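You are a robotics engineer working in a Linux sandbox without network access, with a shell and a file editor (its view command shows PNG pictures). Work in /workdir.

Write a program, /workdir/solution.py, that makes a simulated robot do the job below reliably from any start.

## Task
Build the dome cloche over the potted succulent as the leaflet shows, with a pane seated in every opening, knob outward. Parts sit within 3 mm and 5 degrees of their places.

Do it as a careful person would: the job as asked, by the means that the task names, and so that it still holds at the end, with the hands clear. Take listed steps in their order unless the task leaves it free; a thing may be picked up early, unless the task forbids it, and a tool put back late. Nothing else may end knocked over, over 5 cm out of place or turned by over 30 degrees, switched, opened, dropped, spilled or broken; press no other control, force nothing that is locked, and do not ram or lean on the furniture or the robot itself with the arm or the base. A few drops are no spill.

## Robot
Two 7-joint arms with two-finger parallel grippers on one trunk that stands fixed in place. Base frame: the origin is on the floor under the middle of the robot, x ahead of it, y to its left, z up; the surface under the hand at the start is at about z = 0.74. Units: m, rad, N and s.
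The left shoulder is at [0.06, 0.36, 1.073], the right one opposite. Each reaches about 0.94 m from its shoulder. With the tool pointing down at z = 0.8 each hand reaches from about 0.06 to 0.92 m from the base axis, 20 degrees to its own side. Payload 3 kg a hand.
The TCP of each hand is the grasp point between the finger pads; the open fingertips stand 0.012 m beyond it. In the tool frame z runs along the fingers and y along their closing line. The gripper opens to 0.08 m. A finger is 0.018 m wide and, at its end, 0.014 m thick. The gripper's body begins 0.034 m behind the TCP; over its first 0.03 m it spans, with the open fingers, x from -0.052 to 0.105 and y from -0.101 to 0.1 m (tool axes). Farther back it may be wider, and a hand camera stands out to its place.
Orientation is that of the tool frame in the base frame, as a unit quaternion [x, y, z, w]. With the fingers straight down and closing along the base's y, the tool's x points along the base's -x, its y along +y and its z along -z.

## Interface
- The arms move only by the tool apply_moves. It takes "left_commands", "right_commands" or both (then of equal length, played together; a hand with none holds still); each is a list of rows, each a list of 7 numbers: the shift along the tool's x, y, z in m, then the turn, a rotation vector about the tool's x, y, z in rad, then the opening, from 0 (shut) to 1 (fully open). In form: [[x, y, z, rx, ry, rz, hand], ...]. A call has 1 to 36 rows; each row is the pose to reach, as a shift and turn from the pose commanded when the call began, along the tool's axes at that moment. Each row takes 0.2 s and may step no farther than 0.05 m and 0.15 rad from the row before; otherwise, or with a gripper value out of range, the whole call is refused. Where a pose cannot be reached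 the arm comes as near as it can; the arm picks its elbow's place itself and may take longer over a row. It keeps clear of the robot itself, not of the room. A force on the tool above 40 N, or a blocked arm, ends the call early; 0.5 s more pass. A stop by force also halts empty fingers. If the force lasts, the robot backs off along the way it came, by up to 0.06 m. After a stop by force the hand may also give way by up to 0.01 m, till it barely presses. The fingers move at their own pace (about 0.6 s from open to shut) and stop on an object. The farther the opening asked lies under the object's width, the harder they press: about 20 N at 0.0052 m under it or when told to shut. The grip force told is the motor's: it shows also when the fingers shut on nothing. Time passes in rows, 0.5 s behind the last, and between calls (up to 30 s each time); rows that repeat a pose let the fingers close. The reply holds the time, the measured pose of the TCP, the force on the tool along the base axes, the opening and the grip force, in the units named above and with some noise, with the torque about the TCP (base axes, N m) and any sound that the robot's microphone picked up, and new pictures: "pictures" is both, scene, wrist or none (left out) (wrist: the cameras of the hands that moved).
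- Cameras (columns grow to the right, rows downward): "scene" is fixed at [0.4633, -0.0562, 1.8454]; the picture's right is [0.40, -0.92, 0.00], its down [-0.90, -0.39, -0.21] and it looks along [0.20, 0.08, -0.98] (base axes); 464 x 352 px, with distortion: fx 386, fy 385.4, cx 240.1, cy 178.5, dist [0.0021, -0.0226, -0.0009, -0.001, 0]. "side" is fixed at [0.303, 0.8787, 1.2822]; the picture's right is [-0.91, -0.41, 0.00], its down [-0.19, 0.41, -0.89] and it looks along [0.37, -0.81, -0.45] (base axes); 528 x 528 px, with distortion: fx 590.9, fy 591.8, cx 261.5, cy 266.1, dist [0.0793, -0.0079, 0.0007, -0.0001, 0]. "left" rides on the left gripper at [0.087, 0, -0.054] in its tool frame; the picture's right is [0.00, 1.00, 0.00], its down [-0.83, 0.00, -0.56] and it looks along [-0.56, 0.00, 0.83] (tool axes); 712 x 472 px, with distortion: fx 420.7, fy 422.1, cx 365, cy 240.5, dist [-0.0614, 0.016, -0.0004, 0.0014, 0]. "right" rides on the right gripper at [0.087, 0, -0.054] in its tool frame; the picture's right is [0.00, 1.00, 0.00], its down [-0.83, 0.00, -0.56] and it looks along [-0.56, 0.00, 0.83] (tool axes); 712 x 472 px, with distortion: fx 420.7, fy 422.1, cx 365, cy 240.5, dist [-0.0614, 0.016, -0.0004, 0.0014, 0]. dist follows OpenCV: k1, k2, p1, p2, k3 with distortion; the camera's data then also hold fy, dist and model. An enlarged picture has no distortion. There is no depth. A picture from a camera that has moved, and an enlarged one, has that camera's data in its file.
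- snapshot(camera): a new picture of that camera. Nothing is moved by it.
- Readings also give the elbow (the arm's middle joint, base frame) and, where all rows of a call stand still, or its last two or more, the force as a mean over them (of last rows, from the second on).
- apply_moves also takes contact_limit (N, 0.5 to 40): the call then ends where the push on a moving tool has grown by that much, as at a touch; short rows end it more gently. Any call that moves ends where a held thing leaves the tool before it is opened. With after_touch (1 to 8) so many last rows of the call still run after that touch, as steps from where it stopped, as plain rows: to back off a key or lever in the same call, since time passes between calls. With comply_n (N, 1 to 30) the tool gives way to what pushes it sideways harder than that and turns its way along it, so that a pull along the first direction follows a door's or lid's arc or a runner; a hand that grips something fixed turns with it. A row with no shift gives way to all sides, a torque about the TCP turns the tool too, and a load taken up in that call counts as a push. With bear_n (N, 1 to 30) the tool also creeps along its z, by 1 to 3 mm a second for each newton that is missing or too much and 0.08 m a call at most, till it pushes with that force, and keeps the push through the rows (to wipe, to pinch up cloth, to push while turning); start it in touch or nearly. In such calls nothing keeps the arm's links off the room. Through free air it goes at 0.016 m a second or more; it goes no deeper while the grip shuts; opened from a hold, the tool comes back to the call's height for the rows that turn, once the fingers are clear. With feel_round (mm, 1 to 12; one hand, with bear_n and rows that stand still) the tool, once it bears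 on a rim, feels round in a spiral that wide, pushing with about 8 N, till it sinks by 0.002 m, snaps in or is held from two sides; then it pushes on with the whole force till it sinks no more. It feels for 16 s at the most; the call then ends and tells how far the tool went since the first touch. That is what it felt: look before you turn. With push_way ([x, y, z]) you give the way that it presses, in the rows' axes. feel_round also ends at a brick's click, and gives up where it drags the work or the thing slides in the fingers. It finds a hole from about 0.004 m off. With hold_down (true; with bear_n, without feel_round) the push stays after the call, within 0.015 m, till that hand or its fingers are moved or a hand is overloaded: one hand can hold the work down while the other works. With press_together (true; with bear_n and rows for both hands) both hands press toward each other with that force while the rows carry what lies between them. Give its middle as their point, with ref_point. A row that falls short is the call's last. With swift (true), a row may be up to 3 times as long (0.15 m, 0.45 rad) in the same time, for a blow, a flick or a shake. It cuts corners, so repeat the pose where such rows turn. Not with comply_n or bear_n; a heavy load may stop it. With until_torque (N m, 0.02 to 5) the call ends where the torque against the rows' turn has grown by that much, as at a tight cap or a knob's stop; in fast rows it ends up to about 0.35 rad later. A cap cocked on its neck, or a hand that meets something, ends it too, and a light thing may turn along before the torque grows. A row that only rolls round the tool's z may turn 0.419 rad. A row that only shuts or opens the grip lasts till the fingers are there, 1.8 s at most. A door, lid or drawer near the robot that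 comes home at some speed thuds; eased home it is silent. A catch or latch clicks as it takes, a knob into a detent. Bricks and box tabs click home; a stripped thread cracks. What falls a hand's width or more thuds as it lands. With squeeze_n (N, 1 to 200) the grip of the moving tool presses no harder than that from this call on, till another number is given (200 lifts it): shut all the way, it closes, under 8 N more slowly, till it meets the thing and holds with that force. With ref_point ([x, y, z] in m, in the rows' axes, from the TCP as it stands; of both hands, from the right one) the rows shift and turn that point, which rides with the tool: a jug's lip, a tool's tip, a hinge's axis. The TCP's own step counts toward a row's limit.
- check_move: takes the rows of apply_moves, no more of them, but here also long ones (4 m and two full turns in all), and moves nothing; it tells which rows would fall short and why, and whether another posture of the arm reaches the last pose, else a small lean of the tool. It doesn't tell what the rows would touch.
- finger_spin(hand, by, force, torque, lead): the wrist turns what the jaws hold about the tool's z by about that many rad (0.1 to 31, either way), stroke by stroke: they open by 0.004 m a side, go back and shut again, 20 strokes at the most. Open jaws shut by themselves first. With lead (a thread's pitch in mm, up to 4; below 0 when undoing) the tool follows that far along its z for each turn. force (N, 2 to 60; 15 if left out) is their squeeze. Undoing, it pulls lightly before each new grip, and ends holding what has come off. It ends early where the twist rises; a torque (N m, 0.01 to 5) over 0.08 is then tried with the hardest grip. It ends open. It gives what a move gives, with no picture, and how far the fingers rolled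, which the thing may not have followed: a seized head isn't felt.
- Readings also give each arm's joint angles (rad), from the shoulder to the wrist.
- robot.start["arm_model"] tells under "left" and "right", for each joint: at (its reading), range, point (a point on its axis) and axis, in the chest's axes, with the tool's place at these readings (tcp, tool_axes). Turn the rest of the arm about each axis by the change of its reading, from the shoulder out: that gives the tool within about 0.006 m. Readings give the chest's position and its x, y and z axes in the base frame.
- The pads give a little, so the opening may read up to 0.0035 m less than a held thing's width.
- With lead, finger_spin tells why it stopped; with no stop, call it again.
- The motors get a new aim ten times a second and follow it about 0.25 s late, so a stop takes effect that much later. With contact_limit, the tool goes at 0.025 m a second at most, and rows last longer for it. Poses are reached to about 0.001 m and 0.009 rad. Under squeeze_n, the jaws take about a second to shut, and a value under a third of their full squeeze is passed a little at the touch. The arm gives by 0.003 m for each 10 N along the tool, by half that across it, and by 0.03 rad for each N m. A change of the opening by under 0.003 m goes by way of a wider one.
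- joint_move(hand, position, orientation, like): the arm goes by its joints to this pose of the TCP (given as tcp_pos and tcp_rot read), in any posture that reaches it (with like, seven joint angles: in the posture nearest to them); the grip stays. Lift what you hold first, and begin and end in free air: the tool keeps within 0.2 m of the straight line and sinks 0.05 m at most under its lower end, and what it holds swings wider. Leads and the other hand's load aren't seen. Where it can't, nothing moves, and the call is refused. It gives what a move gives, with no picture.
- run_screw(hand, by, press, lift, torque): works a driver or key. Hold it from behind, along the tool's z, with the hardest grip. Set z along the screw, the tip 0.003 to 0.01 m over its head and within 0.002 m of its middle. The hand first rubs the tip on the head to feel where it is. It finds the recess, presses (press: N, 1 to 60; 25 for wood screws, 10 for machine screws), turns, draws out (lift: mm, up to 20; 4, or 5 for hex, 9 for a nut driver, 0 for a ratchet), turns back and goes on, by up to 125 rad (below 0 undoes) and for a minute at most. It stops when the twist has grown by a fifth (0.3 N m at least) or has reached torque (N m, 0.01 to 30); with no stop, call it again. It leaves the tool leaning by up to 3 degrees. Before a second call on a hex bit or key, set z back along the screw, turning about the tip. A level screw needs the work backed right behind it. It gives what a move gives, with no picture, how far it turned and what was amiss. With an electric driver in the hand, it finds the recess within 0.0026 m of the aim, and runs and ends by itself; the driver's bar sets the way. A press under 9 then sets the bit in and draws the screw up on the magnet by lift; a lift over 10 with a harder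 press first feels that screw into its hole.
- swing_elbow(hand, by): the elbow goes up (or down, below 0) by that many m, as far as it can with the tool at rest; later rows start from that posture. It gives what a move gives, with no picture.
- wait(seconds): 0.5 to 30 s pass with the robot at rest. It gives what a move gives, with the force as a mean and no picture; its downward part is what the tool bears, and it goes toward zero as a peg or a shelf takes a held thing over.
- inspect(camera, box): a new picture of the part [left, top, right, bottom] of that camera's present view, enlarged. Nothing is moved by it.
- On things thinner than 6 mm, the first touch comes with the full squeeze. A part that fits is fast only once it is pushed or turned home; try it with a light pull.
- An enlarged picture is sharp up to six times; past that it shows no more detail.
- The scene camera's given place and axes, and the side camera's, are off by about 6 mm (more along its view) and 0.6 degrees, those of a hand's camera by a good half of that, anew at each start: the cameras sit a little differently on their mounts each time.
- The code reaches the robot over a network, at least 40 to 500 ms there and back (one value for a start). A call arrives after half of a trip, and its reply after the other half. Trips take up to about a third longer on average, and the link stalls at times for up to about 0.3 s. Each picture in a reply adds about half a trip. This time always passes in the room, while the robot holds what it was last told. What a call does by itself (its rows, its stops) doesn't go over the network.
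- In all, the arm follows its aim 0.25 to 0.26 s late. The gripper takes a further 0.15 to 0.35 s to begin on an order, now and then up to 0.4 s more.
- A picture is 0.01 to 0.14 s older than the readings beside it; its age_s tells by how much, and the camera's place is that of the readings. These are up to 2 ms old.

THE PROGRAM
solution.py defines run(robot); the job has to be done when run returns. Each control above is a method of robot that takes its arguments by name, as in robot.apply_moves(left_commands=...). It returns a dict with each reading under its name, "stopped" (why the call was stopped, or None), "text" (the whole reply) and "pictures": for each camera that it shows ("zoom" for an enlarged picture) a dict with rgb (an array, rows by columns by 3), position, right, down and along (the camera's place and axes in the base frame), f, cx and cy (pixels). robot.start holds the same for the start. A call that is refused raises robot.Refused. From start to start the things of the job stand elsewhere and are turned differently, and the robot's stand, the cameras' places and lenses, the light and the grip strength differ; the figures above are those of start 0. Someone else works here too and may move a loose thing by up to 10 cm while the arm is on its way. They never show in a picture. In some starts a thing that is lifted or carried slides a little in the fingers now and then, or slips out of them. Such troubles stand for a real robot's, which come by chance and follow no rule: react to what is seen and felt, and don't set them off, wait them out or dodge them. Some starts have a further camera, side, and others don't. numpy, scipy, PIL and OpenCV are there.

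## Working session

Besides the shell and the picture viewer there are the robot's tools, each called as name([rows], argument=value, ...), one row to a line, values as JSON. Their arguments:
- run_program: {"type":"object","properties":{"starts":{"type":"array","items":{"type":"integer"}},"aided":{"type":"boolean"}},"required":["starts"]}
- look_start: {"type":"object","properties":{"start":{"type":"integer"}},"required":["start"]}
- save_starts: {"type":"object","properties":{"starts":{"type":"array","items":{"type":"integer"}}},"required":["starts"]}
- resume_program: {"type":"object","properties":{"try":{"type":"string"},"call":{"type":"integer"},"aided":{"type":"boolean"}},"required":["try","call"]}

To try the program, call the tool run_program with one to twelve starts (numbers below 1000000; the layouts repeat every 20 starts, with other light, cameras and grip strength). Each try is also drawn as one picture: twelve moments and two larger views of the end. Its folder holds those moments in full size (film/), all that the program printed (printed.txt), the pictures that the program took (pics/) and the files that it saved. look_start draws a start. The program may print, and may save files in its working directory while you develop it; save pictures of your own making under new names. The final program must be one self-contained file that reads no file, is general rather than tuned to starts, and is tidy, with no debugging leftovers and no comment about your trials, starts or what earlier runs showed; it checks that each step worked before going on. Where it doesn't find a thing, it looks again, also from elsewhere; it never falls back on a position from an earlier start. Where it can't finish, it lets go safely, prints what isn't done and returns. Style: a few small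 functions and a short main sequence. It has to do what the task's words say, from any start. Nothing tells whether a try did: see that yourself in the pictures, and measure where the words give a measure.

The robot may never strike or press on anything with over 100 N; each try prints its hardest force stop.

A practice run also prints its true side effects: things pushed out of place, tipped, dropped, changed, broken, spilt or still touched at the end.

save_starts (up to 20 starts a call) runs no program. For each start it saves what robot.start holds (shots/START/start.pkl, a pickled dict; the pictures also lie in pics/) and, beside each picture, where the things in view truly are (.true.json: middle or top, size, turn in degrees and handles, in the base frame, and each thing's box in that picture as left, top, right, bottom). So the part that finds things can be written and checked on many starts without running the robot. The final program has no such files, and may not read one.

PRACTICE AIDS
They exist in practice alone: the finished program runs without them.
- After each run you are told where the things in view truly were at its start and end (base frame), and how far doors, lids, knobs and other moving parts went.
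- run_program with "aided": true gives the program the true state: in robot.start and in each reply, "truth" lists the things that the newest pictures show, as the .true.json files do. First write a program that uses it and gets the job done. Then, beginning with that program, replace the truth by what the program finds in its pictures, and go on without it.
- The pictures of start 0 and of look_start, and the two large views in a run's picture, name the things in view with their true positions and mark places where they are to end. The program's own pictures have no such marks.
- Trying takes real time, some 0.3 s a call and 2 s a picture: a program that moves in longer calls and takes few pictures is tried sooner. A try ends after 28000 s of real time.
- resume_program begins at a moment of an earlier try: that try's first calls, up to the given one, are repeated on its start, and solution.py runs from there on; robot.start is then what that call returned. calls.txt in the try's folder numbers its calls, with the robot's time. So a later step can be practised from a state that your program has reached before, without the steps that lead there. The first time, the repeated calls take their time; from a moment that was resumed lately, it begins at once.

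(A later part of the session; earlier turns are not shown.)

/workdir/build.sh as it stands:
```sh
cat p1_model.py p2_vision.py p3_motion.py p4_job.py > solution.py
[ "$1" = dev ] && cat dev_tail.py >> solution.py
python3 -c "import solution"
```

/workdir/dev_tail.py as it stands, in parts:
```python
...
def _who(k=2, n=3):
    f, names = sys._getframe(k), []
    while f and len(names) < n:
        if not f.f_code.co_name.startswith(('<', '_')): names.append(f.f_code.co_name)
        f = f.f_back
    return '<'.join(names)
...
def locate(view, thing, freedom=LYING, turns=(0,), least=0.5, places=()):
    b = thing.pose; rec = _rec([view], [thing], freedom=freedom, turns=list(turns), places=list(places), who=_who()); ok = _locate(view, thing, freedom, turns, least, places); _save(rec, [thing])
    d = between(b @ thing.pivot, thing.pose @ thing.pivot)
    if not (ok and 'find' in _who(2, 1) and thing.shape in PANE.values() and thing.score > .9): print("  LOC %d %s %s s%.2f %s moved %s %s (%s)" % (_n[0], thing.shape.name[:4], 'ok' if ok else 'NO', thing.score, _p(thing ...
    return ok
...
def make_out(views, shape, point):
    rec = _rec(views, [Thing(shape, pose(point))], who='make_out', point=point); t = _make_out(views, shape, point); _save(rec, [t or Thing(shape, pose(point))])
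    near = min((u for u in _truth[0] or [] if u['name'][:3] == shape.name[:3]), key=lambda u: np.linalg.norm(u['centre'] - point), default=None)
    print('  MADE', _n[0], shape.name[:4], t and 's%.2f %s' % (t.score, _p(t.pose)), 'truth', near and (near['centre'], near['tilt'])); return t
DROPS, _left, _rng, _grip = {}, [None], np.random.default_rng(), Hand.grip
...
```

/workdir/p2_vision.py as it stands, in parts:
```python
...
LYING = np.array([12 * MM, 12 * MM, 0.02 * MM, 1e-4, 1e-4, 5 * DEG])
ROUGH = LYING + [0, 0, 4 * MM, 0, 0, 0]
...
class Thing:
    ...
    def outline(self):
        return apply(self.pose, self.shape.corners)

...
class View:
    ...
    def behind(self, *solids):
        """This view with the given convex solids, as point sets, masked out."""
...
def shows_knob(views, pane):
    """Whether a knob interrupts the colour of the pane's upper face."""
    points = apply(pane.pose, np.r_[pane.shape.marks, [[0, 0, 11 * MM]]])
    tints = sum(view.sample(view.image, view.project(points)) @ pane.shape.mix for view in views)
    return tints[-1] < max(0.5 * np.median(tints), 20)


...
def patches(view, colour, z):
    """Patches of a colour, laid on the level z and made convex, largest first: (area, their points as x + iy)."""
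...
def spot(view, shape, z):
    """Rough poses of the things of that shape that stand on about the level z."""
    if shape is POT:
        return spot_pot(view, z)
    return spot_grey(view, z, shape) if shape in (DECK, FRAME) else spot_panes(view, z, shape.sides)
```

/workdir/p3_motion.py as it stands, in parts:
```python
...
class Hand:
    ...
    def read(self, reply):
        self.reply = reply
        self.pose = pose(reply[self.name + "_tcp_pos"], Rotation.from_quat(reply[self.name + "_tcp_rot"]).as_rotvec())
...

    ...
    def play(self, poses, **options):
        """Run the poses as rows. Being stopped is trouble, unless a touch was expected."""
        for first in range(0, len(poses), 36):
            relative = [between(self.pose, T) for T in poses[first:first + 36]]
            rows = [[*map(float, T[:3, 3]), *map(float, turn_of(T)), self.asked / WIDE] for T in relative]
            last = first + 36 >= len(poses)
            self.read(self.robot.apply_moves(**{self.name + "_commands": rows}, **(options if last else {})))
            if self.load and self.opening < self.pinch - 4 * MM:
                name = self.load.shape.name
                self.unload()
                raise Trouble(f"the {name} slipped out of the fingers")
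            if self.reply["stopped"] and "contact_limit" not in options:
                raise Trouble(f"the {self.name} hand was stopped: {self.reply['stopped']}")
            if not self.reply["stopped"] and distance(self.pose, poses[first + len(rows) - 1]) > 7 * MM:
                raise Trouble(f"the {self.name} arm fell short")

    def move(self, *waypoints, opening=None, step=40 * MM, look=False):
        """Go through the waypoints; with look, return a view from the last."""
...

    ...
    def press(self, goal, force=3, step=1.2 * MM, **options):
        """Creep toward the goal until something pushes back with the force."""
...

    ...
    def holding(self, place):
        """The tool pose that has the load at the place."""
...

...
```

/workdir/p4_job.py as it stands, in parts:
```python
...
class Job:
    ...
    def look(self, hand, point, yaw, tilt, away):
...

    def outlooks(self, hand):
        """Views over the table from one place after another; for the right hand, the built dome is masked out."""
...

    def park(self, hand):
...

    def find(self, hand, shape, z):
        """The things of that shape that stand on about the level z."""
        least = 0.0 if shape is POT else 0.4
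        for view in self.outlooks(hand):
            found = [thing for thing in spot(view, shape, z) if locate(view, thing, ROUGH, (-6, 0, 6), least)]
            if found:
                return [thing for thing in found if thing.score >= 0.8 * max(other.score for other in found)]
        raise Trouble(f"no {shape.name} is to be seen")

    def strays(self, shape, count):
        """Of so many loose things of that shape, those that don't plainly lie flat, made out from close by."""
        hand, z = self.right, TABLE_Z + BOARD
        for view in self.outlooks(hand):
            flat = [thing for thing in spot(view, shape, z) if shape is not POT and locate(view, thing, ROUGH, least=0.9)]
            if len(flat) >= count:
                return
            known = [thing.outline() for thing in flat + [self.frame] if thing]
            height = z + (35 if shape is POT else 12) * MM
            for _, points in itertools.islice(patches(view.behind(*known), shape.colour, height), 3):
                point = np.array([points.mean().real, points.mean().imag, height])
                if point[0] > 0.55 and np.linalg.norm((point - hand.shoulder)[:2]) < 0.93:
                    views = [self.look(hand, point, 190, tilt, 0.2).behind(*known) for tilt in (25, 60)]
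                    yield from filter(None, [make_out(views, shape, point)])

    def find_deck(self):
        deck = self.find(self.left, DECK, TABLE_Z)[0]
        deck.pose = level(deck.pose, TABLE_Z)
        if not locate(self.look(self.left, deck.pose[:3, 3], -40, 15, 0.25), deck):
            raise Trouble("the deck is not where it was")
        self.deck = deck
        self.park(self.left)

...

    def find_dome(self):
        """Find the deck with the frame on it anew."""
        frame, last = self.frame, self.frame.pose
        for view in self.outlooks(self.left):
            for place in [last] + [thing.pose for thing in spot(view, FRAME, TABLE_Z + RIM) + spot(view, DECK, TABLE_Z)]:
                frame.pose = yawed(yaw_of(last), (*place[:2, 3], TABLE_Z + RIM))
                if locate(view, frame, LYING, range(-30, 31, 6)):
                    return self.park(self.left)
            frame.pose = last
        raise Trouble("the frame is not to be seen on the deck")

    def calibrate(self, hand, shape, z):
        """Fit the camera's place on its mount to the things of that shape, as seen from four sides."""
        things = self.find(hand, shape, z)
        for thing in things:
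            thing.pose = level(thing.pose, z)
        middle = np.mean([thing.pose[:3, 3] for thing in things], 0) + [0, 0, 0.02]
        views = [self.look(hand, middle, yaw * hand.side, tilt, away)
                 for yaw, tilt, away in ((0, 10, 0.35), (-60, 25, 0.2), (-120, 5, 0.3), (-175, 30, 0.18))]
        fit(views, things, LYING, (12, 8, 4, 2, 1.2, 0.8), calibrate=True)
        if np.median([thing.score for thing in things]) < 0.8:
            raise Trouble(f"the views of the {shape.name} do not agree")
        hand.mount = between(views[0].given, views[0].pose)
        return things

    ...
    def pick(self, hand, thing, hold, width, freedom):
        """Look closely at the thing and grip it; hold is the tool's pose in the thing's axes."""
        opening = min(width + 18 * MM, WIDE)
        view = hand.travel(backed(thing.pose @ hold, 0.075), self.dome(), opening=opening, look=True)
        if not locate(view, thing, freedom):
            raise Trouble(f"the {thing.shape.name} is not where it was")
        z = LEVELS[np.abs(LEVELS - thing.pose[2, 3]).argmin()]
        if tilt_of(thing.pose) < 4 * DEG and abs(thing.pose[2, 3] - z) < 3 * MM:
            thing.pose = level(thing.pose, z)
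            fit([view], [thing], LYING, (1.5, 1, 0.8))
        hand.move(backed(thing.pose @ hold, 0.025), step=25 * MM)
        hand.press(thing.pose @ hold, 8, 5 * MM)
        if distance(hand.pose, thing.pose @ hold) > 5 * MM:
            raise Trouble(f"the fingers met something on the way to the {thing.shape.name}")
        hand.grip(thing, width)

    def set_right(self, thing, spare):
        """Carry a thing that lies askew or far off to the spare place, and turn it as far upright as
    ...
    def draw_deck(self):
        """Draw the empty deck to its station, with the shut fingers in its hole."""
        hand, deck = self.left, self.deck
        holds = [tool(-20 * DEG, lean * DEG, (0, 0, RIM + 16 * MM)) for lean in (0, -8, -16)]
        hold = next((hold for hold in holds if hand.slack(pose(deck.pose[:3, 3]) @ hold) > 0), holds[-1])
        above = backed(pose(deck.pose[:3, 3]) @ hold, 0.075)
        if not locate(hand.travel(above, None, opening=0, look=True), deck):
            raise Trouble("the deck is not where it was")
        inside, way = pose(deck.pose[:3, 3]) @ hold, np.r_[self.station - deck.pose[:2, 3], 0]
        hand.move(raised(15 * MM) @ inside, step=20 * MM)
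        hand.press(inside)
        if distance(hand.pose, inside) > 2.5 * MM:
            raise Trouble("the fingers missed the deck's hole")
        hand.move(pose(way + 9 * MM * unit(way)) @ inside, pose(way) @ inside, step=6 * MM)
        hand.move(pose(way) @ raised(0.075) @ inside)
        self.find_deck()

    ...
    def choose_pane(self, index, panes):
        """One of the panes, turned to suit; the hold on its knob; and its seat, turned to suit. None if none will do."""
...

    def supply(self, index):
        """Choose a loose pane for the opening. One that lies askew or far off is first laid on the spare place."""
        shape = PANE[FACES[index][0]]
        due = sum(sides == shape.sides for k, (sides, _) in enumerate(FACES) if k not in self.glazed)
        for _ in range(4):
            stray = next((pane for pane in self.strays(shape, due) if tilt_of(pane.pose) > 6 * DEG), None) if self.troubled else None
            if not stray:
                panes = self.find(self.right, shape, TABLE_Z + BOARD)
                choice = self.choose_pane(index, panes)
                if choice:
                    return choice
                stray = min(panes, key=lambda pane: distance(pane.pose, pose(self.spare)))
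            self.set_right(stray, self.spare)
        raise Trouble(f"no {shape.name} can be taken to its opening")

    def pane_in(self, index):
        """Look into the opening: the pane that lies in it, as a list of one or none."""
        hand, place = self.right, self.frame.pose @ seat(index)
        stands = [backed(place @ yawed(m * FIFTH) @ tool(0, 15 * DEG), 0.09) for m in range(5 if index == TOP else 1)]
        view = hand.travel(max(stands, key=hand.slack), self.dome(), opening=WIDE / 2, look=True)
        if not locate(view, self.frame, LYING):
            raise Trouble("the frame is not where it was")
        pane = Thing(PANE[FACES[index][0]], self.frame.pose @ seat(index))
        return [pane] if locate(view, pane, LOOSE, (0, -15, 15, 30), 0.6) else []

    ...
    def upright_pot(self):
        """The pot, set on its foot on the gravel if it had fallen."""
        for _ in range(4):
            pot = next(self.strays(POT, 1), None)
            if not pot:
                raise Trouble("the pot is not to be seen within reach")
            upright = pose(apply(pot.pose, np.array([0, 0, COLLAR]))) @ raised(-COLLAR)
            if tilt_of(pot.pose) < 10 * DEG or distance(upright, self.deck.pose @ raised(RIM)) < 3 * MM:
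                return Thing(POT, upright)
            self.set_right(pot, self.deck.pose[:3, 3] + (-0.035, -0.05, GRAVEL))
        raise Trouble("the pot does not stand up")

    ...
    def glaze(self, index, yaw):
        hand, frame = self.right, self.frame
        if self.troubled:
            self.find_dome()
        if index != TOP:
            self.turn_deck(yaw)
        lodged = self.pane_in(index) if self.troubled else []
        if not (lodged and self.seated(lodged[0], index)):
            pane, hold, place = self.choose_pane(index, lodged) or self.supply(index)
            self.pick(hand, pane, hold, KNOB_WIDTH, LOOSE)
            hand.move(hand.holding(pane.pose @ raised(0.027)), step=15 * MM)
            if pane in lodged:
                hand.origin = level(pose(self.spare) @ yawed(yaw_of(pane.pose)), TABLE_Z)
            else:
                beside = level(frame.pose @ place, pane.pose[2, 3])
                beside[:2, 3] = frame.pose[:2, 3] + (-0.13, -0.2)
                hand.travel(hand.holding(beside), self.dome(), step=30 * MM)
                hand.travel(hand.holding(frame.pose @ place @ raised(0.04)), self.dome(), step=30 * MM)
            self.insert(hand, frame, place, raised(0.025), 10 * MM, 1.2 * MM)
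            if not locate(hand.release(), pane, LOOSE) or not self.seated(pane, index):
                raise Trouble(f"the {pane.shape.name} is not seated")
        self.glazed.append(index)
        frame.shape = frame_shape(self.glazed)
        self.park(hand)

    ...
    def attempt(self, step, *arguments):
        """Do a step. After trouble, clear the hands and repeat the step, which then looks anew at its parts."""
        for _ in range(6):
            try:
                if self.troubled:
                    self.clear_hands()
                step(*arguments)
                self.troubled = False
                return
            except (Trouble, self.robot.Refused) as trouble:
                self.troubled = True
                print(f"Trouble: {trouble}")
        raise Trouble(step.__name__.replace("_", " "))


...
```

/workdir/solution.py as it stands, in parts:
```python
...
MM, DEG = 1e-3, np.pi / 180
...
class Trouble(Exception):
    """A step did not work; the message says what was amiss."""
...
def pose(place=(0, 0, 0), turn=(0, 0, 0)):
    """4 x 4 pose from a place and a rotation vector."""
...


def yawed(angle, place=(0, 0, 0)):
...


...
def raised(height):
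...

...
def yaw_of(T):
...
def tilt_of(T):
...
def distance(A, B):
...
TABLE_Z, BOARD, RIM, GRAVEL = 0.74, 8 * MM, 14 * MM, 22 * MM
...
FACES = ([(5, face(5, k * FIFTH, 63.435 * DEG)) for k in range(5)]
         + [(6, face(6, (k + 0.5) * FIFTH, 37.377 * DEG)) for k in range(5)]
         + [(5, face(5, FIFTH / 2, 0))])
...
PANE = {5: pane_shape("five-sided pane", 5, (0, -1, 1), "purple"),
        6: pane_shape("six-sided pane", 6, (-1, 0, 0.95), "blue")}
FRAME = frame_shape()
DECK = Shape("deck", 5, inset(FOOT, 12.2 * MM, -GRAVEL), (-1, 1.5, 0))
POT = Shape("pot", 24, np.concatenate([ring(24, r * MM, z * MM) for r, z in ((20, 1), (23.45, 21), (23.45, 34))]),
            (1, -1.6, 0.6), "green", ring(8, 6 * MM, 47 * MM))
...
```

```bash
cd /workdir && python3 - <<'EOF'
p=open('p2_vision.py').read()
p=p.rstrip('\n')+'''


def standing(view, shape, z):
    """The things of that shape that plainly stand upright on about the level z."""
    if shape in PANE.values():
        return [pane for pane in spot(view, shape, z) if locate(view, pane, ROUGH, least=0.85) and shows_knob([view], pane)]
    return [thing for thing in spot(view, shape, z) if locate(view, thing, ROUGH, (-6, 0, 6), 0 if shape is POT else 0.4)]


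'''
open('p2_vision.py','w').write(p)

p=open('p3_motion.py').read()
p=p.replace("poses[first + len(rows) - 1]) > 7 * MM:","poses[first + len(rows) - 1]) > 15 * MM:")
open('p3_motion.py','w').write(p)

p=open('p4_job.py').read()
a=p.index("    def find(self, hand, shape, z):"); b=p.index("    def find_deck(self):")
p=p[:a]+'''    def find(self, hand, shape, z):
        """The things of that shape that stand on about the level z."""
        for view in self.outlooks(hand):
            found = standing(view, shape, z)
            if found:
                return found
        raise Trouble(f"no {shape.name} is to be seen")

    def gather(self, shape, count):
        """Look for so many loose things of that shape; those that don't plainly lie flat are made out from close by."""
        hand, things, height = self.right, [], TABLE_Z + (43 if shape is POT else 20) * MM

        def unknown(view):
            return view.behind(*(thing.outline() for thing in things + [self.frame] if thing))

        for view in self.outlooks(hand):
            things += standing(unknown(view), shape, TABLE_Z + BOARD) if shape is not POT else []
            for _, points in itertools.islice(patches(unknown(view), shape.colour, height), 3):
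                point = np.array([points.mean().real, points.mean().imag, height])
                reach = np.linalg.norm((point - hand.shoulder)[:2])
                if len(things) < count and point[0] > 0.55 and reach < 0.93:
                    angles = (190, 25), (190, 60) if reach > 0.75 else (120, 10)
                    views = [unknown(self.look(hand, point, yaw, tilt, 0.2)) for yaw, tilt in angles]
                    things += filter(None, [make_out(views, shape, point)])
            if len(things) >= count:
                break
        if not things:
            raise Trouble(f"no {shape.name} is to be seen within reach")
        return things

'''+p[b:]
a=p.index("    def find_dome(self):"); b=p.index("    def calibrate(self")
p=p[:a]+'''    def find_dome(self):
        """Find the deck with the frame on it anew: where it last was, or else wherever it seems to be."""
        frame, last = self.frame, self.frame.pose
        seen = (thing.pose for view in self.outlooks(self.left) for thing in spot(view, FRAME, TABLE_Z + RIM) + spot(view, DECK, TABLE_Z))
        for place in itertools.chain([last], seen):
            view = self.look(self.left, (*place[:2, 3], TABLE_Z + 0.11), -40, 25, 0.17)
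            frame.pose = yawed(yaw_of(last), (*place[:2, 3], TABLE_Z + RIM))
            if locate(view, frame, LYING, range(-30, 31, 6)):
                return self.park(self.left)
            frame.pose = last
        raise Trouble("the frame is not to be seen on the deck")

'''+p[b:]
p=p.replace("""        if distance(hand.pose, thing.pose @ hold) > 5 * MM:
            raise Trouble(f"the fingers met""","""        if hand.reply["stopped"] and distance(hand.pose, thing.pose @ hold) > 5 * MM:
            raise Trouble(f"the fingers met""")
a=p.index("    def supply(self, index):"); b=p.index("    def pane_in(self")
p=p[:a]+'''    def supply(self, index):
        """Choose a loose pane for the opening. One that lies askew or far off is first laid on the spare place."""
        shape = PANE[FACES[index][0]]
        due = sum(sides == shape.sides for k, (sides, _) in enumerate(FACES) if k not in self.glazed)
        for count in (due if self.troubled else 1, 1, 1, 1):
            panes = self.gather(shape, count)
            askew = [pane for pane in panes if tilt_of(pane.pose) > 6 * DEG]
            choice = not askew and self.choose_pane(index, panes)
            if choice:
                return choice
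            self.set_right(min(askew or panes, key=lambda pane: distance(pane.pose, pose(self.spare))), self.spare)
        raise Trouble(f"no {shape.name} can be taken to its opening")

'''+p[b:]
p=p.replace('''            pot = next(self.strays(POT, 1), None)
            if not pot:
                raise Trouble("the pot is not to be seen within reach")
''','''            pot = self.gather(POT, 1)[0]
''')
p=p.replace('''            hand.move(hand.holding(pane.pose @ raised(0.027)), step=15 * MM)
''','''            lift = max(TABLE_Z + BOARD - pane.pose[2, 3], 0) + 0.029
            hand.move(hand.holding(pane.pose @ raised(lift)), step=15 * MM)
''')
# draw_deck: feel for the floor of the hole
p=p.replace("(0, 0, RIM + 16 * MM)) for lean in (0, -8, -16)]","(0, 0, RIM + 12 * MM)) for lean in (0, -8, -16)]")
p=p.replace('''        hand.move(raised(15 * MM) @ inside, step=20 * MM)
        hand.press(inside)
        if distance(hand.pose, inside) > 2.5 * MM:
            raise Trouble("the fingers missed the deck's hole")
''','''        hand.move(raised(18 * MM) @ inside, step=20 * MM)
        hand.press(raised(-3 * MM) @ inside)
        if hand.pose[2, 3] > inside[2, 3] + 5 * MM:
            raise Trouble("the fingers missed the deck's hole")
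        inside = raised(0.5 * MM) @ hand.pose
''')
p=p.replace("for _ in range(6):\n            try:","for _ in range(8):\n            try:")
open('p4_job.py','w').write(p)
p=open('dev_tail.py').read()
p=p.replace("'find' in _who(2, 1) and thing.shape","'standing' in _who(2, 1) and thing.shape")
open('dev_tail.py','w').write(p)
EOF
cat > t_panedrop.py <<'EOF'

DROPS.update(fiv=[1, .3, (1, 26)], six=[1, .4, (1, 26)])
EOF
sh build.sh dev && cat t_panedrop.py >> solution.py && echo ok
```

```text
ok
```

run_program(starts=[5,7,9,12,13,15,16,17,18,19], aided=true)

```text
start 5: the program ran to its end; ended at 827 s after 331 calls; force stops 0; side effects: none; picture: runs/017_start5/film.png
truly, at the start (base frame, m): cloche deck middle [0.803, 0.137, 0.751], turned -87.0 degrees; dome frame middle [0.714, 0.397, 0.792], turned -92.0 degrees; potted succulent middle [0.853, -0.063, 0.776], turned 99.0 degrees; five-sided pane middle [0.71, -0.178, 0.757], turned 99.0 degrees; six-sided pane middle [0.618, -0.099, 0.757], turned 136.0 degrees; six-sided pane middle [0.645, -0.275, 0.757], turned 123.0 degrees; six-sided pane middle [0.788, -0.163, 0.757], turned 132.0 degrees; six-sided pane middle [0.879, -0.239, 0.757], turned 129.0 degrees; six-sided pane middle [0.723, -0.263, 0.757], turned 136.0 degrees; five-sided pane middle [0.632, -0.19, 0.757], turned 93.0 degrees; five-sided pane middle [0.697, -0.09, 0.757], turned 102.0 degrees; five-sided pane middle [0.775, -0.078, 0.757], turned 99.0 degrees; five-sided pane middle [0.802, -0.254, 0.757], turned 106.0 degrees; five-sided pane middle [0.866, -0.154, 0.757], turned 93.0 degrees; dome pane board middle [0.749, -0.169, 0.744], turned -81.0 degrees
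truly, at the end (base frame, m): cloche deck middle [0.769, 0.127, 0.751], turned -86.0 degrees; dome frame middle [0.769, 0.131, 0.806], turned -87.0 degrees; potted succulent middle [0.769, 0.127, 0.782], turned 106.0 degrees; five-sided pane middle [0.861, 0.166, 0.8], turned -61.0 degrees; six-sided pane middle [0.773, 0.061, 0.837], turned -152.0 degrees; six-sided pane middle [0.727, 0.179, 0.837], turned -116.0 degrees; six-sided pane middle [0.805, 0.184, 0.837], turned -8.0 degrees; six-sided pane middle [0.707, 0.103, 0.837], turned 136.0 degrees; six-sided pane middle [0.834, 0.11, 0.837], turned -80.0 degrees; five-sided pane middle [0.761, 0.227, 0.8], turned 11.0 degrees; five-sided pane middle [0.672, 0.151, 0.8], turned 83.0 degrees; five-sided pane middle [0.716, 0.043, 0.8], turned 155.0 degrees; five-sided pane middle [0.833, 0.051, 0.8], turned -133.0 degrees; five-sided pane middle [0.771, 0.125, 0.862], turned 129.0 degrees; dome pane board middle [0.749, -0.169, 0.744], turned -81.0 degrees
Trouble: (simulated) the five-sided pane slipped out
Trouble: the fingers missed the five-sided pane
Trouble: (simulated) the six-sided pane slipped out
The cloche is built.

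start 7: the program ran to its end; ended at 749 s after 332 calls; force stops 0; side effects: none; picture: runs/017_start7/film.png
truly, at the start (base frame, m): cloche deck middle [0.809, 0.144, 0.751], turned -89.0 degrees; dome frame middle [0.753, 0.403, 0.792], turned -86.0 degrees; potted succulent middle [0.856, -0.075, 0.776], turned 95.0 degrees; five-sided pane middle [0.707, -0.18, 0.757], turned 95.0 degrees; six-sided pane middle [0.62, -0.095, 0.757], turned 132.0 degrees; six-sided pane middle [0.635, -0.272, 0.757], turned 119.0 degrees; six-sided pane middle [0.785, -0.17, 0.757], turned 128.0 degrees; six-sided pane middle [0.871, -0.252, 0.757], turned 125.0 degrees; six-sided pane middle [0.714, -0.266, 0.757], turned 132.0 degrees; five-sided pane middle [0.628, -0.186, 0.757], turned 89.0 degrees; five-sided pane middle [0.699, -0.091, 0.757], turned 98.0 degrees; five-sided pane middle [0.778, -0.084, 0.757], turned 95.0 degrees; five-sided pane middle [0.793, -0.262, 0.757], turned 102.0 degrees; five-sided pane middle [0.864, -0.166, 0.757], turned 89.0 degrees; dome pane board middle [0.746, -0.174, 0.744], turned -85.0 degrees
truly, at the end (base frame, m): cloche deck middle [0.776, 0.131, 0.751], turned -88.0 degrees; dome frame middle [0.776, 0.135, 0.806], turned -89.0 degrees; potted succulent middle [0.776, 0.131, 0.782], turned 100.0 degrees; five-sided pane middle [0.772, 0.231, 0.8], turned 9.0 degrees; six-sided pane middle [0.736, 0.185, 0.837], turned -168.0 degrees; six-sided pane middle [0.778, 0.064, 0.837], turned -154.0 degrees; six-sided pane middle [0.815, 0.186, 0.837], turned -10.0 degrees; six-sided pane middle [0.713, 0.11, 0.837], turned 134.0 degrees; six-sided pane middle [0.84, 0.112, 0.837], turned -82.0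 degrees; five-sided pane middle [0.87, 0.166, 0.8], turned -63.0 degrees; five-sided pane middle [0.681, 0.16, 0.802], turned 163.0 degrees; five-sided pane middle [0.72, 0.05, 0.802], turned -125.0 degrees; five-sided pane middle [0.839, 0.053, 0.8], turned -135.0 degrees; five-sided pane middle [0.778, 0.13, 0.862], turned 127.0 degrees; dome pane board middle [0.746, -0.174, 0.744], turned -85.0 degrees
Trouble: (simulated) the five-sided pane slipped out
Trouble: (simulated) the six-sided pane slipped out
The cloche is built.

start 9: the program ran to its end; ended at 732 s after 324 calls; force stops 0; side effects: none; picture: runs/017_start9/film.png
truly, at the start (base frame, m): cloche deck middle [0.741, 0.142, 0.751], turned -90.0 degrees; dome frame middle [0.769, 0.4, 0.792], turned -92.0 degrees; potted succulent middle [0.883, -0.116, 0.776], turned 82.0 degrees; five-sided pane middle [0.714, -0.185, 0.757], turned 82.0 degrees; six-sided pane middle [0.649, -0.083, 0.757], turned 119.0 degrees; six-sided pane middle [0.624, -0.259, 0.757], turned 106.0 degrees; six-sided pane middle [0.793, -0.193, 0.757], turned 115.0 degrees; six-sided pane middle [0.859, -0.292, 0.757], turned 112.0 degrees; six-sided pane middle [0.702, -0.27, 0.757], turned 119.0 degrees; five-sided pane middle [0.636, -0.174, 0.757], turned 76.0 degrees; five-sided pane middle [0.727, -0.097, 0.757], turned 85.0 degrees; five-sided pane middle [0.805, -0.107, 0.757], turned 82.0 degrees; five-sided pane middle [0.78, -0.284, 0.757], turned 89.0 degrees; five-sided pane middle [0.87, -0.207, 0.757], turned 76.0 degrees; dome pane board middle [0.754, -0.188, 0.744], turned -98.0 degrees
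truly, at the end (base frame, m): cloche deck middle [0.763, 0.126, 0.751], turned -85.0 degrees; dome frame middle [0.763, 0.13, 0.806], turned -86.0 degrees; potted succulent middle [0.763, 0.126, 0.782], turned 88.0 degrees; five-sided pane middle [0.708, 0.043, 0.8], turned -41.0 degrees; six-sided pane middle [0.701, 0.102, 0.837], turned -93.0 degrees; six-sided pane middle [0.768, 0.06, 0.837], turned -152.0 degrees; six-sided pane middle [0.798, 0.183, 0.837], turned -8.0 degrees; six-sided pane middle [0.72, 0.177, 0.837], turned 64.0 degrees; six-sided pane middle [0.828, 0.11, 0.837], turned -80.0 degrees; five-sided pane middle [0.665, 0.148, 0.8], turned 84.0 degrees; five-sided pane middle [0.754, 0.226, 0.8], turned 12.0 degrees; five-sided pane middle [0.829, 0.051, 0.8], turned -132.0 degrees; five-sided pane middle [0.855, 0.166, 0.8], turned -60.0 degrees; five-sided pane middle [0.764, 0.124, 0.862], turned 130.0 degrees; dome pane board middle [0.754, -0.188, 0.744], turned -98.0 degrees
Trouble: (simulated) the five-sided pane slipped out
Trouble: (simulated) the six-sided pane slipped out
The cloche is built.

start 12: the program ran to its end; ended at 729 s after 332 calls; force stops 0; side effects: none; picture: runs/017_start12/film.png
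truly, at the start (base frame, m): cloche deck middle [0.745, 0.108, 0.751], turned -103.0 degrees; dome frame middle [0.762, 0.379, 0.792], turned -92.0 degrees; potted succulent middle [0.874, -0.106, 0.776], turned 90.0 degrees; five-sided pane middle [0.716, -0.197, 0.757], turned 90.0 degrees; six-sided pane middle [0.637, -0.106, 0.757], turned 127.0 degrees; six-sided pane middle [0.637, -0.284, 0.757], turned 114.0 degrees; six-sided pane middle [0.795, -0.195, 0.757], turned 123.0 degrees; six-sided pane middle [0.874, -0.284, 0.757], turned 120.0 degrees; six-sided pane middle [0.716, -0.284, 0.757], turned 127.0 degrees; five-sided pane middle [0.636, -0.197, 0.757], turned 84.0 degrees; five-sided pane middle [0.716, -0.108, 0.757], turned 93.0 degrees; five-sided pane middle [0.795, -0.108, 0.757], turned 90.0 degrees; five-sided pane middle [0.795, -0.286, 0.757], turned 97.0 degrees; five-sided pane middle [0.873, -0.197, 0.757], turned 84.0 degrees; dome pane board middle [0.755, -0.195, 0.744], turned -90.0 degrees
truly, at the end (base frame, m): cloche deck middle [0.764, 0.123, 0.751], turned -104.0 degrees; dome frame middle [0.766, 0.127, 0.806], turned -105.0 degrees; potted succulent middle [0.765, 0.123, 0.782], turned 94.0 degrees; five-sided pane middle [0.788, 0.221, 0.8], turned -7.0 degrees; six-sided pane middle [0.821, 0.087, 0.837], turned 32.0 degrees; six-sided pane middle [0.747, 0.059, 0.837], turned -171.0 degrees; six-sided pane middle [0.741, 0.186, 0.837], turned 45.0 degrees; six-sided pane middle [0.698, 0.12, 0.837], turned 117.0 degrees; six-sided pane middle [0.816, 0.166, 0.837], turned -27.0 degrees; five-sided pane middle [0.68, 0.176, 0.8], turned 65.0 degrees; five-sided pane middle [0.688, 0.059, 0.8], turned 137.0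 degrees; five-sided pane middle [0.802, 0.031, 0.8], turned -151.0 degrees; five-sided pane middle [0.864, 0.131, 0.8], turned -79.0 degrees; five-sided pane middle [0.766, 0.122, 0.862], turned 111.0 degrees; dome pane board middle [0.755, -0.195, 0.744], turned -90.0 degrees
Trouble: (simulated) the five-sided pane slipped out
Trouble: (simulated) the six-sided pane slipped out
The cloche is built.

start 13: the program ran to its end; ended at 711 s after 312 calls; force stops 0; side effects: none; picture: runs/017_start13/film.png
truly, at the start (base frame, m): cloche deck middle [0.751, 0.09, 0.751], turned -89.0 degrees; dome frame middle [0.753, 0.397, 0.792], turned -72.0 degrees; potted succulent middle [0.874, -0.106, 0.776], turned 90.0 degrees; five-sided pane middle [0.716, -0.197, 0.757], turned 90.0 degrees; six-sided pane middle [0.637, -0.106, 0.757], turned 127.0 degrees; six-sided pane middle [0.637, -0.284, 0.757], turned 114.0 degrees; six-sided pane middle [0.795, -0.195, 0.757], turned 123.0 degrees; six-sided pane middle [0.874, -0.284, 0.757], turned 120.0 degrees; six-sided pane middle [0.716, -0.284, 0.757], turned 127.0 degrees; five-sided pane middle [0.636, -0.197, 0.757], turned 84.0 degrees; five-sided pane middle [0.716, -0.108, 0.757], turned 93.0 degrees; five-sided pane middle [0.795, -0.108, 0.757], turned 90.0 degrees; five-sided pane middle [0.795, -0.286, 0.757], turned 97.0 degrees; five-sided pane middle [0.873, -0.197, 0.757], turned 84.0 degrees
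truly, at the end (base frame, m): cloche deck middle [0.764, 0.124, 0.751], turned -88.0 degrees; dome frame middle [0.764, 0.128, 0.806], turned -89.0 degrees; potted succulent middle [0.764, 0.124, 0.782], turned 95.0 degrees; five-sided pane middle [0.759, 0.224, 0.8], turned 10.0 degrees; six-sided pane middle [0.828, 0.105, 0.837], turned -82.0 degrees; six-sided pane middle [0.766, 0.057, 0.837], turned -154.0 degrees; six-sided pane middle [0.723, 0.177, 0.837], turned 62.0 degrees; six-sided pane middle [0.701, 0.101, 0.837], turned 134.0 degrees; six-sided pane middle [0.802, 0.179, 0.837], turned -10.0 degrees; five-sided pane middle [0.668, 0.15, 0.8], turned 82.0 degrees; five-sided pane middle [0.857, 0.16, 0.8], turned -62.0 degrees; five-sided pane middle [0.709, 0.04, 0.8], turned 154.0 degrees; five-sided pane middle [0.827, 0.046, 0.8], turned -134.0 degrees; five-sided pane middle [0.765, 0.122, 0.862], turned 127.0 degrees; dome pane board middle [0.755, -0.195, 0.744], turned -90.0 degrees
Trouble: (simulated) the five-sided pane slipped out
Trouble: (simulated) the six-sided pane slipped out
The cloche is built.

start 15: the program ran to its end; ended at 746 s after 322 calls; force stops 0; side effects: none; picture: runs/017_start15/film.png
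truly, at the start (base frame, m): cloche deck middle [0.765, 0.112, 0.751], turned -88.0 degrees; dome frame middle [0.728, 0.4, 0.792], turned -94.0 degrees; potted succulent middle [0.881, -0.11, 0.776], turned 86.0 degrees; five-sided pane middle [0.716, -0.19, 0.757], turned 86.0 degrees; six-sided pane middle [0.644, -0.093, 0.757], turned 123.0 degrees; six-sided pane middle [0.632, -0.271, 0.757], turned 110.0 degrees; six-sided pane middle [0.795, -0.193, 0.757], turned 119.0 degrees; six-sided pane middle [0.868, -0.287, 0.757], turned 116.0 degrees; six-sided pane middle [0.71, -0.276, 0.757], turned 123.0 degrees; five-sided pane middle [0.637, -0.185, 0.757], turned 80.0 degrees; five-sided pane middle [0.723, -0.101, 0.757], turned 89.0 degrees; five-sided pane middle [0.802, -0.107, 0.757], turned 86.0 degrees; five-sided pane middle [0.789, -0.285, 0.757], turned 93.0 degrees; five-sided pane middle [0.874, -0.201, 0.757], turned 80.0 degrees; dome pane board middle [0.756, -0.19, 0.744], turned -94.0 degrees
truly, at the end (base frame, m): cloche deck middle [0.765, 0.125, 0.751], turned -89.0 degrees; dome frame middle [0.765, 0.128, 0.806], turned -91.0 degrees; potted succulent middle [0.765, 0.124, 0.782], turned 89.0 degrees; five-sided pane middle [0.67, 0.154, 0.8], turned 80.0 degrees; six-sided pane middle [0.829, 0.104, 0.837], turned 47.0 degrees; six-sided pane middle [0.765, 0.058, 0.837], turned -156.0 degrees; six-sided pane middle [0.726, 0.179, 0.837], turned 60.0 degrees; six-sided pane middle [0.702, 0.105, 0.837], turned 132.0 degrees; six-sided pane middle [0.805, 0.179, 0.837], turned -12.0 degrees; five-sided pane middle [0.763, 0.225, 0.8], turned 8.0 degrees; five-sided pane middle [0.86, 0.158, 0.8], turned -64.0 degrees; five-sided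 pane middle [0.708, 0.043, 0.8], turned 152.0 degrees; five-sided pane middle [0.826, 0.045, 0.8], turned -136.0 degrees; five-sided pane middle [0.767, 0.122, 0.862], turned 125.0 degrees; dome pane board middle [0.756, -0.19, 0.744], turned -94.0 degrees
Trouble: the fingers missed the five-sided pane
Trouble: (simulated) the six-sided pane slipped out
The cloche is built.

start 16: the program ran to its end; ended at 693 s after 299 calls; force stops 0; side effects: none; picture: runs/017_start16/film.png
truly, at the start (base frame, m): cloche deck middle [0.762, 0.108, 0.751], turned -81.0 degrees; dome frame middle [0.751, 0.397, 0.792], turned -75.0 degrees; potted succulent middle [0.874, -0.106, 0.776], turned 90.0 degrees; five-sided pane middle [0.716, -0.197, 0.757], turned 90.0 degrees; six-sided pane middle [0.637, -0.106, 0.757], turned 127.0 degrees; six-sided pane middle [0.637, -0.284, 0.757], turned 114.0 degrees; six-sided pane middle [0.795, -0.195, 0.757], turned 123.0 degrees; six-sided pane middle [0.874, -0.284, 0.757], turned 120.0 degrees; six-sided pane middle [0.716, -0.284, 0.757], turned 127.0 degrees; five-sided pane middle [0.636, -0.197, 0.757], turned 84.0 degrees; five-sided pane middle [0.716, -0.108, 0.757], turned 93.0 degrees; five-sided pane middle [0.795, -0.108, 0.757], turned 90.0 degrees; five-sided pane middle [0.795, -0.286, 0.757], turned 97.0 degrees; five-sided pane middle [0.873, -0.197, 0.757], turned 84.0 degrees; dome pane board middle [0.755, -0.195, 0.744], turned -90.0 degrees
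truly, at the end (base frame, m): cloche deck middle [0.765, 0.126, 0.751], turned -88.0 degrees; dome frame middle [0.765, 0.13, 0.806], turned -90.0 degrees; potted succulent middle [0.765, 0.126, 0.782], turned 79.0 degrees; five-sided pane middle [0.761, 0.226, 0.8], turned 8.0 degrees; six-sided pane middle [0.828, 0.106, 0.837], turned -83.0 degrees; six-sided pane middle [0.765, 0.06, 0.837], turned -155.0 degrees; six-sided pane middle [0.726, 0.181, 0.837], turned 61.0 degrees; six-sided pane middle [0.701, 0.106, 0.837], turned 133.0 degrees; six-sided pane middle [0.804, 0.18, 0.837], turned -11.0 degrees; five-sided pane middle [0.704, 0.047, 0.8], turned -44.0 degrees; five-sided pane middle [0.669, 0.155, 0.8], turned 80.0 degrees; five-sided pane middle [0.826, 0.047, 0.8], turned -136.0 degrees; five-sided pane middle [0.859, 0.16, 0.8], turned -64.0 degrees; five-sided pane middle [0.767, 0.125, 0.862], turned 126.0 degrees; dome pane board middle [0.755, -0.195, 0.744], turned -90.0 degrees
Trouble: (simulated) the five-sided pane slipped out
Trouble: (simulated) the six-sided pane slipped out
The cloche is built.

start 17: the program ran to its end; ended at 881 s after 342 calls; force stops 0; side effects: none; picture: runs/017_start17/film.png
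truly, at the start (base frame, m): cloche deck middle [0.759, 0.1, 0.751], turned -96.0 degrees; dome frame middle [0.732, 0.391, 0.792], turned -87.0 degrees; potted succulent middle [0.874, -0.106, 0.776], turned 90.0 degrees; five-sided pane middle [0.716, -0.198, 0.757], turned 90.0 degrees; six-sided pane middle [0.637, -0.106, 0.757], turned 127.0 degrees; six-sided pane middle [0.637, -0.284, 0.757], turned 114.0 degrees; six-sided pane middle [0.795, -0.195, 0.757], turned 123.0 degrees; six-sided pane middle [0.874, -0.284, 0.757], turned 120.0 degrees; six-sided pane middle [0.716, -0.284, 0.757], turned 127.0 degrees; five-sided pane middle [0.636, -0.198, 0.757], turned 84.0 degrees; five-sided pane middle [0.716, -0.109, 0.757], turned 93.0 degrees; five-sided pane middle [0.795, -0.109, 0.757], turned 90.0 degrees; five-sided pane middle [0.795, -0.287, 0.757], turned 97.0 degrees; five-sided pane middle [0.873, -0.198, 0.757], turned 84.0 degrees; dome pane board middle [0.755, -0.195, 0.744], turned -90.0 degrees
truly, at the end (base frame, m): cloche deck middle [0.765, 0.124, 0.751], turned -100.0 degrees; dome frame middle [0.766, 0.127, 0.806], turned -100.0 degrees; potted succulent middle [0.765, 0.124, 0.782], turned 83.0 degrees; five-sided pane middle [0.763, 0.125, 0.862], turned -28.0 degrees; six-sided pane middle [0.824, 0.092, 0.837], turned -93.0 degrees; six-sided pane middle [0.755, 0.057, 0.837], turned -165.0 degrees; six-sided pane middle [0.735, 0.183, 0.837], turned 51.0 degrees; six-sided pane middle [0.699, 0.114, 0.837], turned 123.0 degrees; six-sided pane middle [0.813, 0.17, 0.837], turned -21.0 degrees; five-sided pane middle [0.675, 0.167, 0.8], turned 71.0 degrees; five-sided pane middle [0.779, 0.222, 0.8], turned -1.0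 degrees; five-sided pane middle [0.813, 0.035, 0.8], turned -145.0 degrees; five-sided pane middle [0.864, 0.14, 0.8], turned -73.0 degrees; five-sided pane middle [0.693, 0.055, 0.8], turned -54.0 degrees; dome pane board middle [0.755, -0.195, 0.744], turned -90.0 degrees
Trouble: (simulated) the five-sided pane slipped out
Trouble: (simulated) the six-sided pane slipped out
Trouble: the six-sided pane slipped out of the fingers
The cloche is built.

start 18: the program ran to its end; ended at 707 s after 284 calls; force stops 0; side effects: none; picture: runs/017_start18/film.png
truly, at the start (base frame, m): cloche deck middle [0.786, 0.113, 0.751], turned -92.0 degrees; dome frame middle [0.722, 0.378, 0.792], turned -84.0 degrees; potted succulent middle [0.87, -0.083, 0.776], turned 93.0 degrees; five-sided pane middle [0.716, -0.182, 0.757], turned 93.0 degrees; six-sided pane middle [0.633, -0.094, 0.757], turned 130.0 degrees; six-sided pane middle [0.642, -0.272, 0.757], turned 117.0 degrees; six-sided pane middle [0.795, -0.175, 0.757], turned 126.0 degrees; six-sided pane middle [0.878, -0.26, 0.757], turned 123.0 degrees; six-sided pane middle [0.721, -0.268, 0.757], turned 130.0 degrees; five-sided pane middle [0.637, -0.186, 0.757], turned 87.0 degrees; five-sided pane middle [0.712, -0.093, 0.757], turned 96.0 degrees; five-sided pane middle [0.791, -0.089, 0.757], turned 93.0 degrees; five-sided pane middle [0.8, -0.267, 0.757], turned 100.0 degrees; five-sided pane middle [0.874, -0.174, 0.757], turned 87.0 degrees
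truly, at the end (base frame, m): cloche deck middle [0.767, 0.125, 0.751], turned 178.0 degrees; dome frame middle [0.77, 0.124, 0.806], turned 176.0 degrees; potted succulent middle [0.767, 0.124, 0.782], turned 3.0 degrees; five-sided pane middle [0.867, 0.12, 0.8], turned -86.0 degrees; six-sided pane middle [0.633, -0.094, 0.757], turned 130.0 degrees; six-sided pane middle [0.574, 0.091, 0.749], turned 10.0 degrees; six-sided pane middle [0.795, -0.175, 0.757], turned 126.0 degrees; six-sided pane middle [0.878, -0.26, 0.757], turned 123.0 degrees; six-sided pane middle [0.721, -0.268, 0.757], turned 130.0 degrees; five-sided pane middle [0.654, 0.019, 0.749], turned 113.0 degrees; five-sided pane middle [0.801, 0.218, 0.8], turned -14.0 degrees; five-sided pane middle [0.683, 0.072, 0.802], turned -148.0 degrees; five-sided pane middle [0.794, 0.028, 0.8], turned -158.0 degrees; five-sided pane middle [0.689, 0.187, 0.8], turned 58.0 degrees; dome pane board middle [0.756, -0.177, 0.744], turned -87.0 degrees
Trouble: (simulated) the five-sided pane slipped out
Trouble: (simulated) the six-sided pane slipped out
Trouble: the six-sided pane lies out of reach
Trouble: the six-sided pane lies out of reach
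Trouble: the six-sided pane lies out of reach
Trouble: the six-sided pane lies out of reach
Trouble: the six-sided pane lies out of reach
Trouble: the six-sided pane lies out of reach
Trouble: the six-sided pane lies out of reach
Not done: glaze; 6 openings have no pane.

start 19: the program ran to its end; ended at 1010 s after 358 calls; force stops 0; side effects: none; picture: runs/017_start19/film.png
truly, at the start (base frame, m): cloche deck middle [0.754, 0.12, 0.751], turned -102.0 degrees; dome frame middle [0.745, 0.399, 0.792], turned -87.0 degrees; potted succulent middle [0.874, -0.106, 0.776], turned 90.0 degrees; five-sided pane middle [0.716, -0.197, 0.757], turned 90.0 degrees; six-sided pane middle [0.637, -0.106, 0.757], turned 127.0 degrees; six-sided pane middle [0.637, -0.284, 0.757], turned 114.0 degrees; six-sided pane middle [0.795, -0.195, 0.757], turned 123.0 degrees; six-sided pane middle [0.874, -0.284, 0.757], turned 120.0 degrees; six-sided pane middle [0.716, -0.284, 0.757], turned 127.0 degrees; five-sided pane middle [0.636, -0.197, 0.757], turned 84.0 degrees; five-sided pane middle [0.716, -0.108, 0.757], turned 93.0 degrees; five-sided pane middle [0.795, -0.108, 0.757], turned 90.0 degrees; five-sided pane middle [0.795, -0.286, 0.757], turned 97.0 degrees; five-sided pane middle [0.873, -0.197, 0.757], turned 84.0 degrees; dome pane board middle [0.755, -0.195, 0.744], turned -90.0 degrees
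truly, at the end (base frame, m): cloche deck middle [0.765, 0.126, 0.751], turned -36.0 degrees; dome frame middle [0.762, 0.128, 0.806], turned -38.0 degrees; potted succulent middle [0.765, 0.126, 0.782], turned 160.0 degrees; five-sided pane middle [0.796, 0.221, 0.8], turned -12.0 degrees; six-sided pane middle [0.637, -0.106, 0.757], turned 127.0 degrees; six-sided pane middle [0.818, 0.085, 0.837], turned -103.0 degrees; six-sided pane middle [0.746, 0.19, 0.837], turned 41.0 degrees; six-sided pane middle [0.655, -0.082, 0.768], turned 120.0 degrees; six-sided pane middle [0.82, 0.164, 0.837], turned -31.0 degrees; five-sided pane middle [0.683, 0.068, 0.8], turned 132.0 degrees; five-sided pane middle [0.684, 0.186, 0.8], turned 60.0 degrees; five-sided pane middle [0.795, 0.031, 0.8], turned -156.0 degrees; five-sided pane middle [0.865, 0.126, 0.8], turned -84.0 degrees; five-sided pane middle [0.873, -0.197, 0.757], turned 84.0 degrees; dome pane board middle [0.755, -0.195, 0.744], turned -90.0 degrees
Trouble: (simulated) the five-sided pane slipped out
Trouble: (simulated) the six-sided pane slipped out
Trouble: the six-sided pane lies out of reach
Trouble: the six-sided pane lies out of reach
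Trouble: the six-sided pane lies out of reach
Trouble: the six-sided pane lies out of reach
Trouble: the six-sided pane lies out of reach
Trouble: the six-sided pane lies out of reach
Trouble: the six-sided pane lies out of reach
Not done: glaze; 3 openings have no pane.
```

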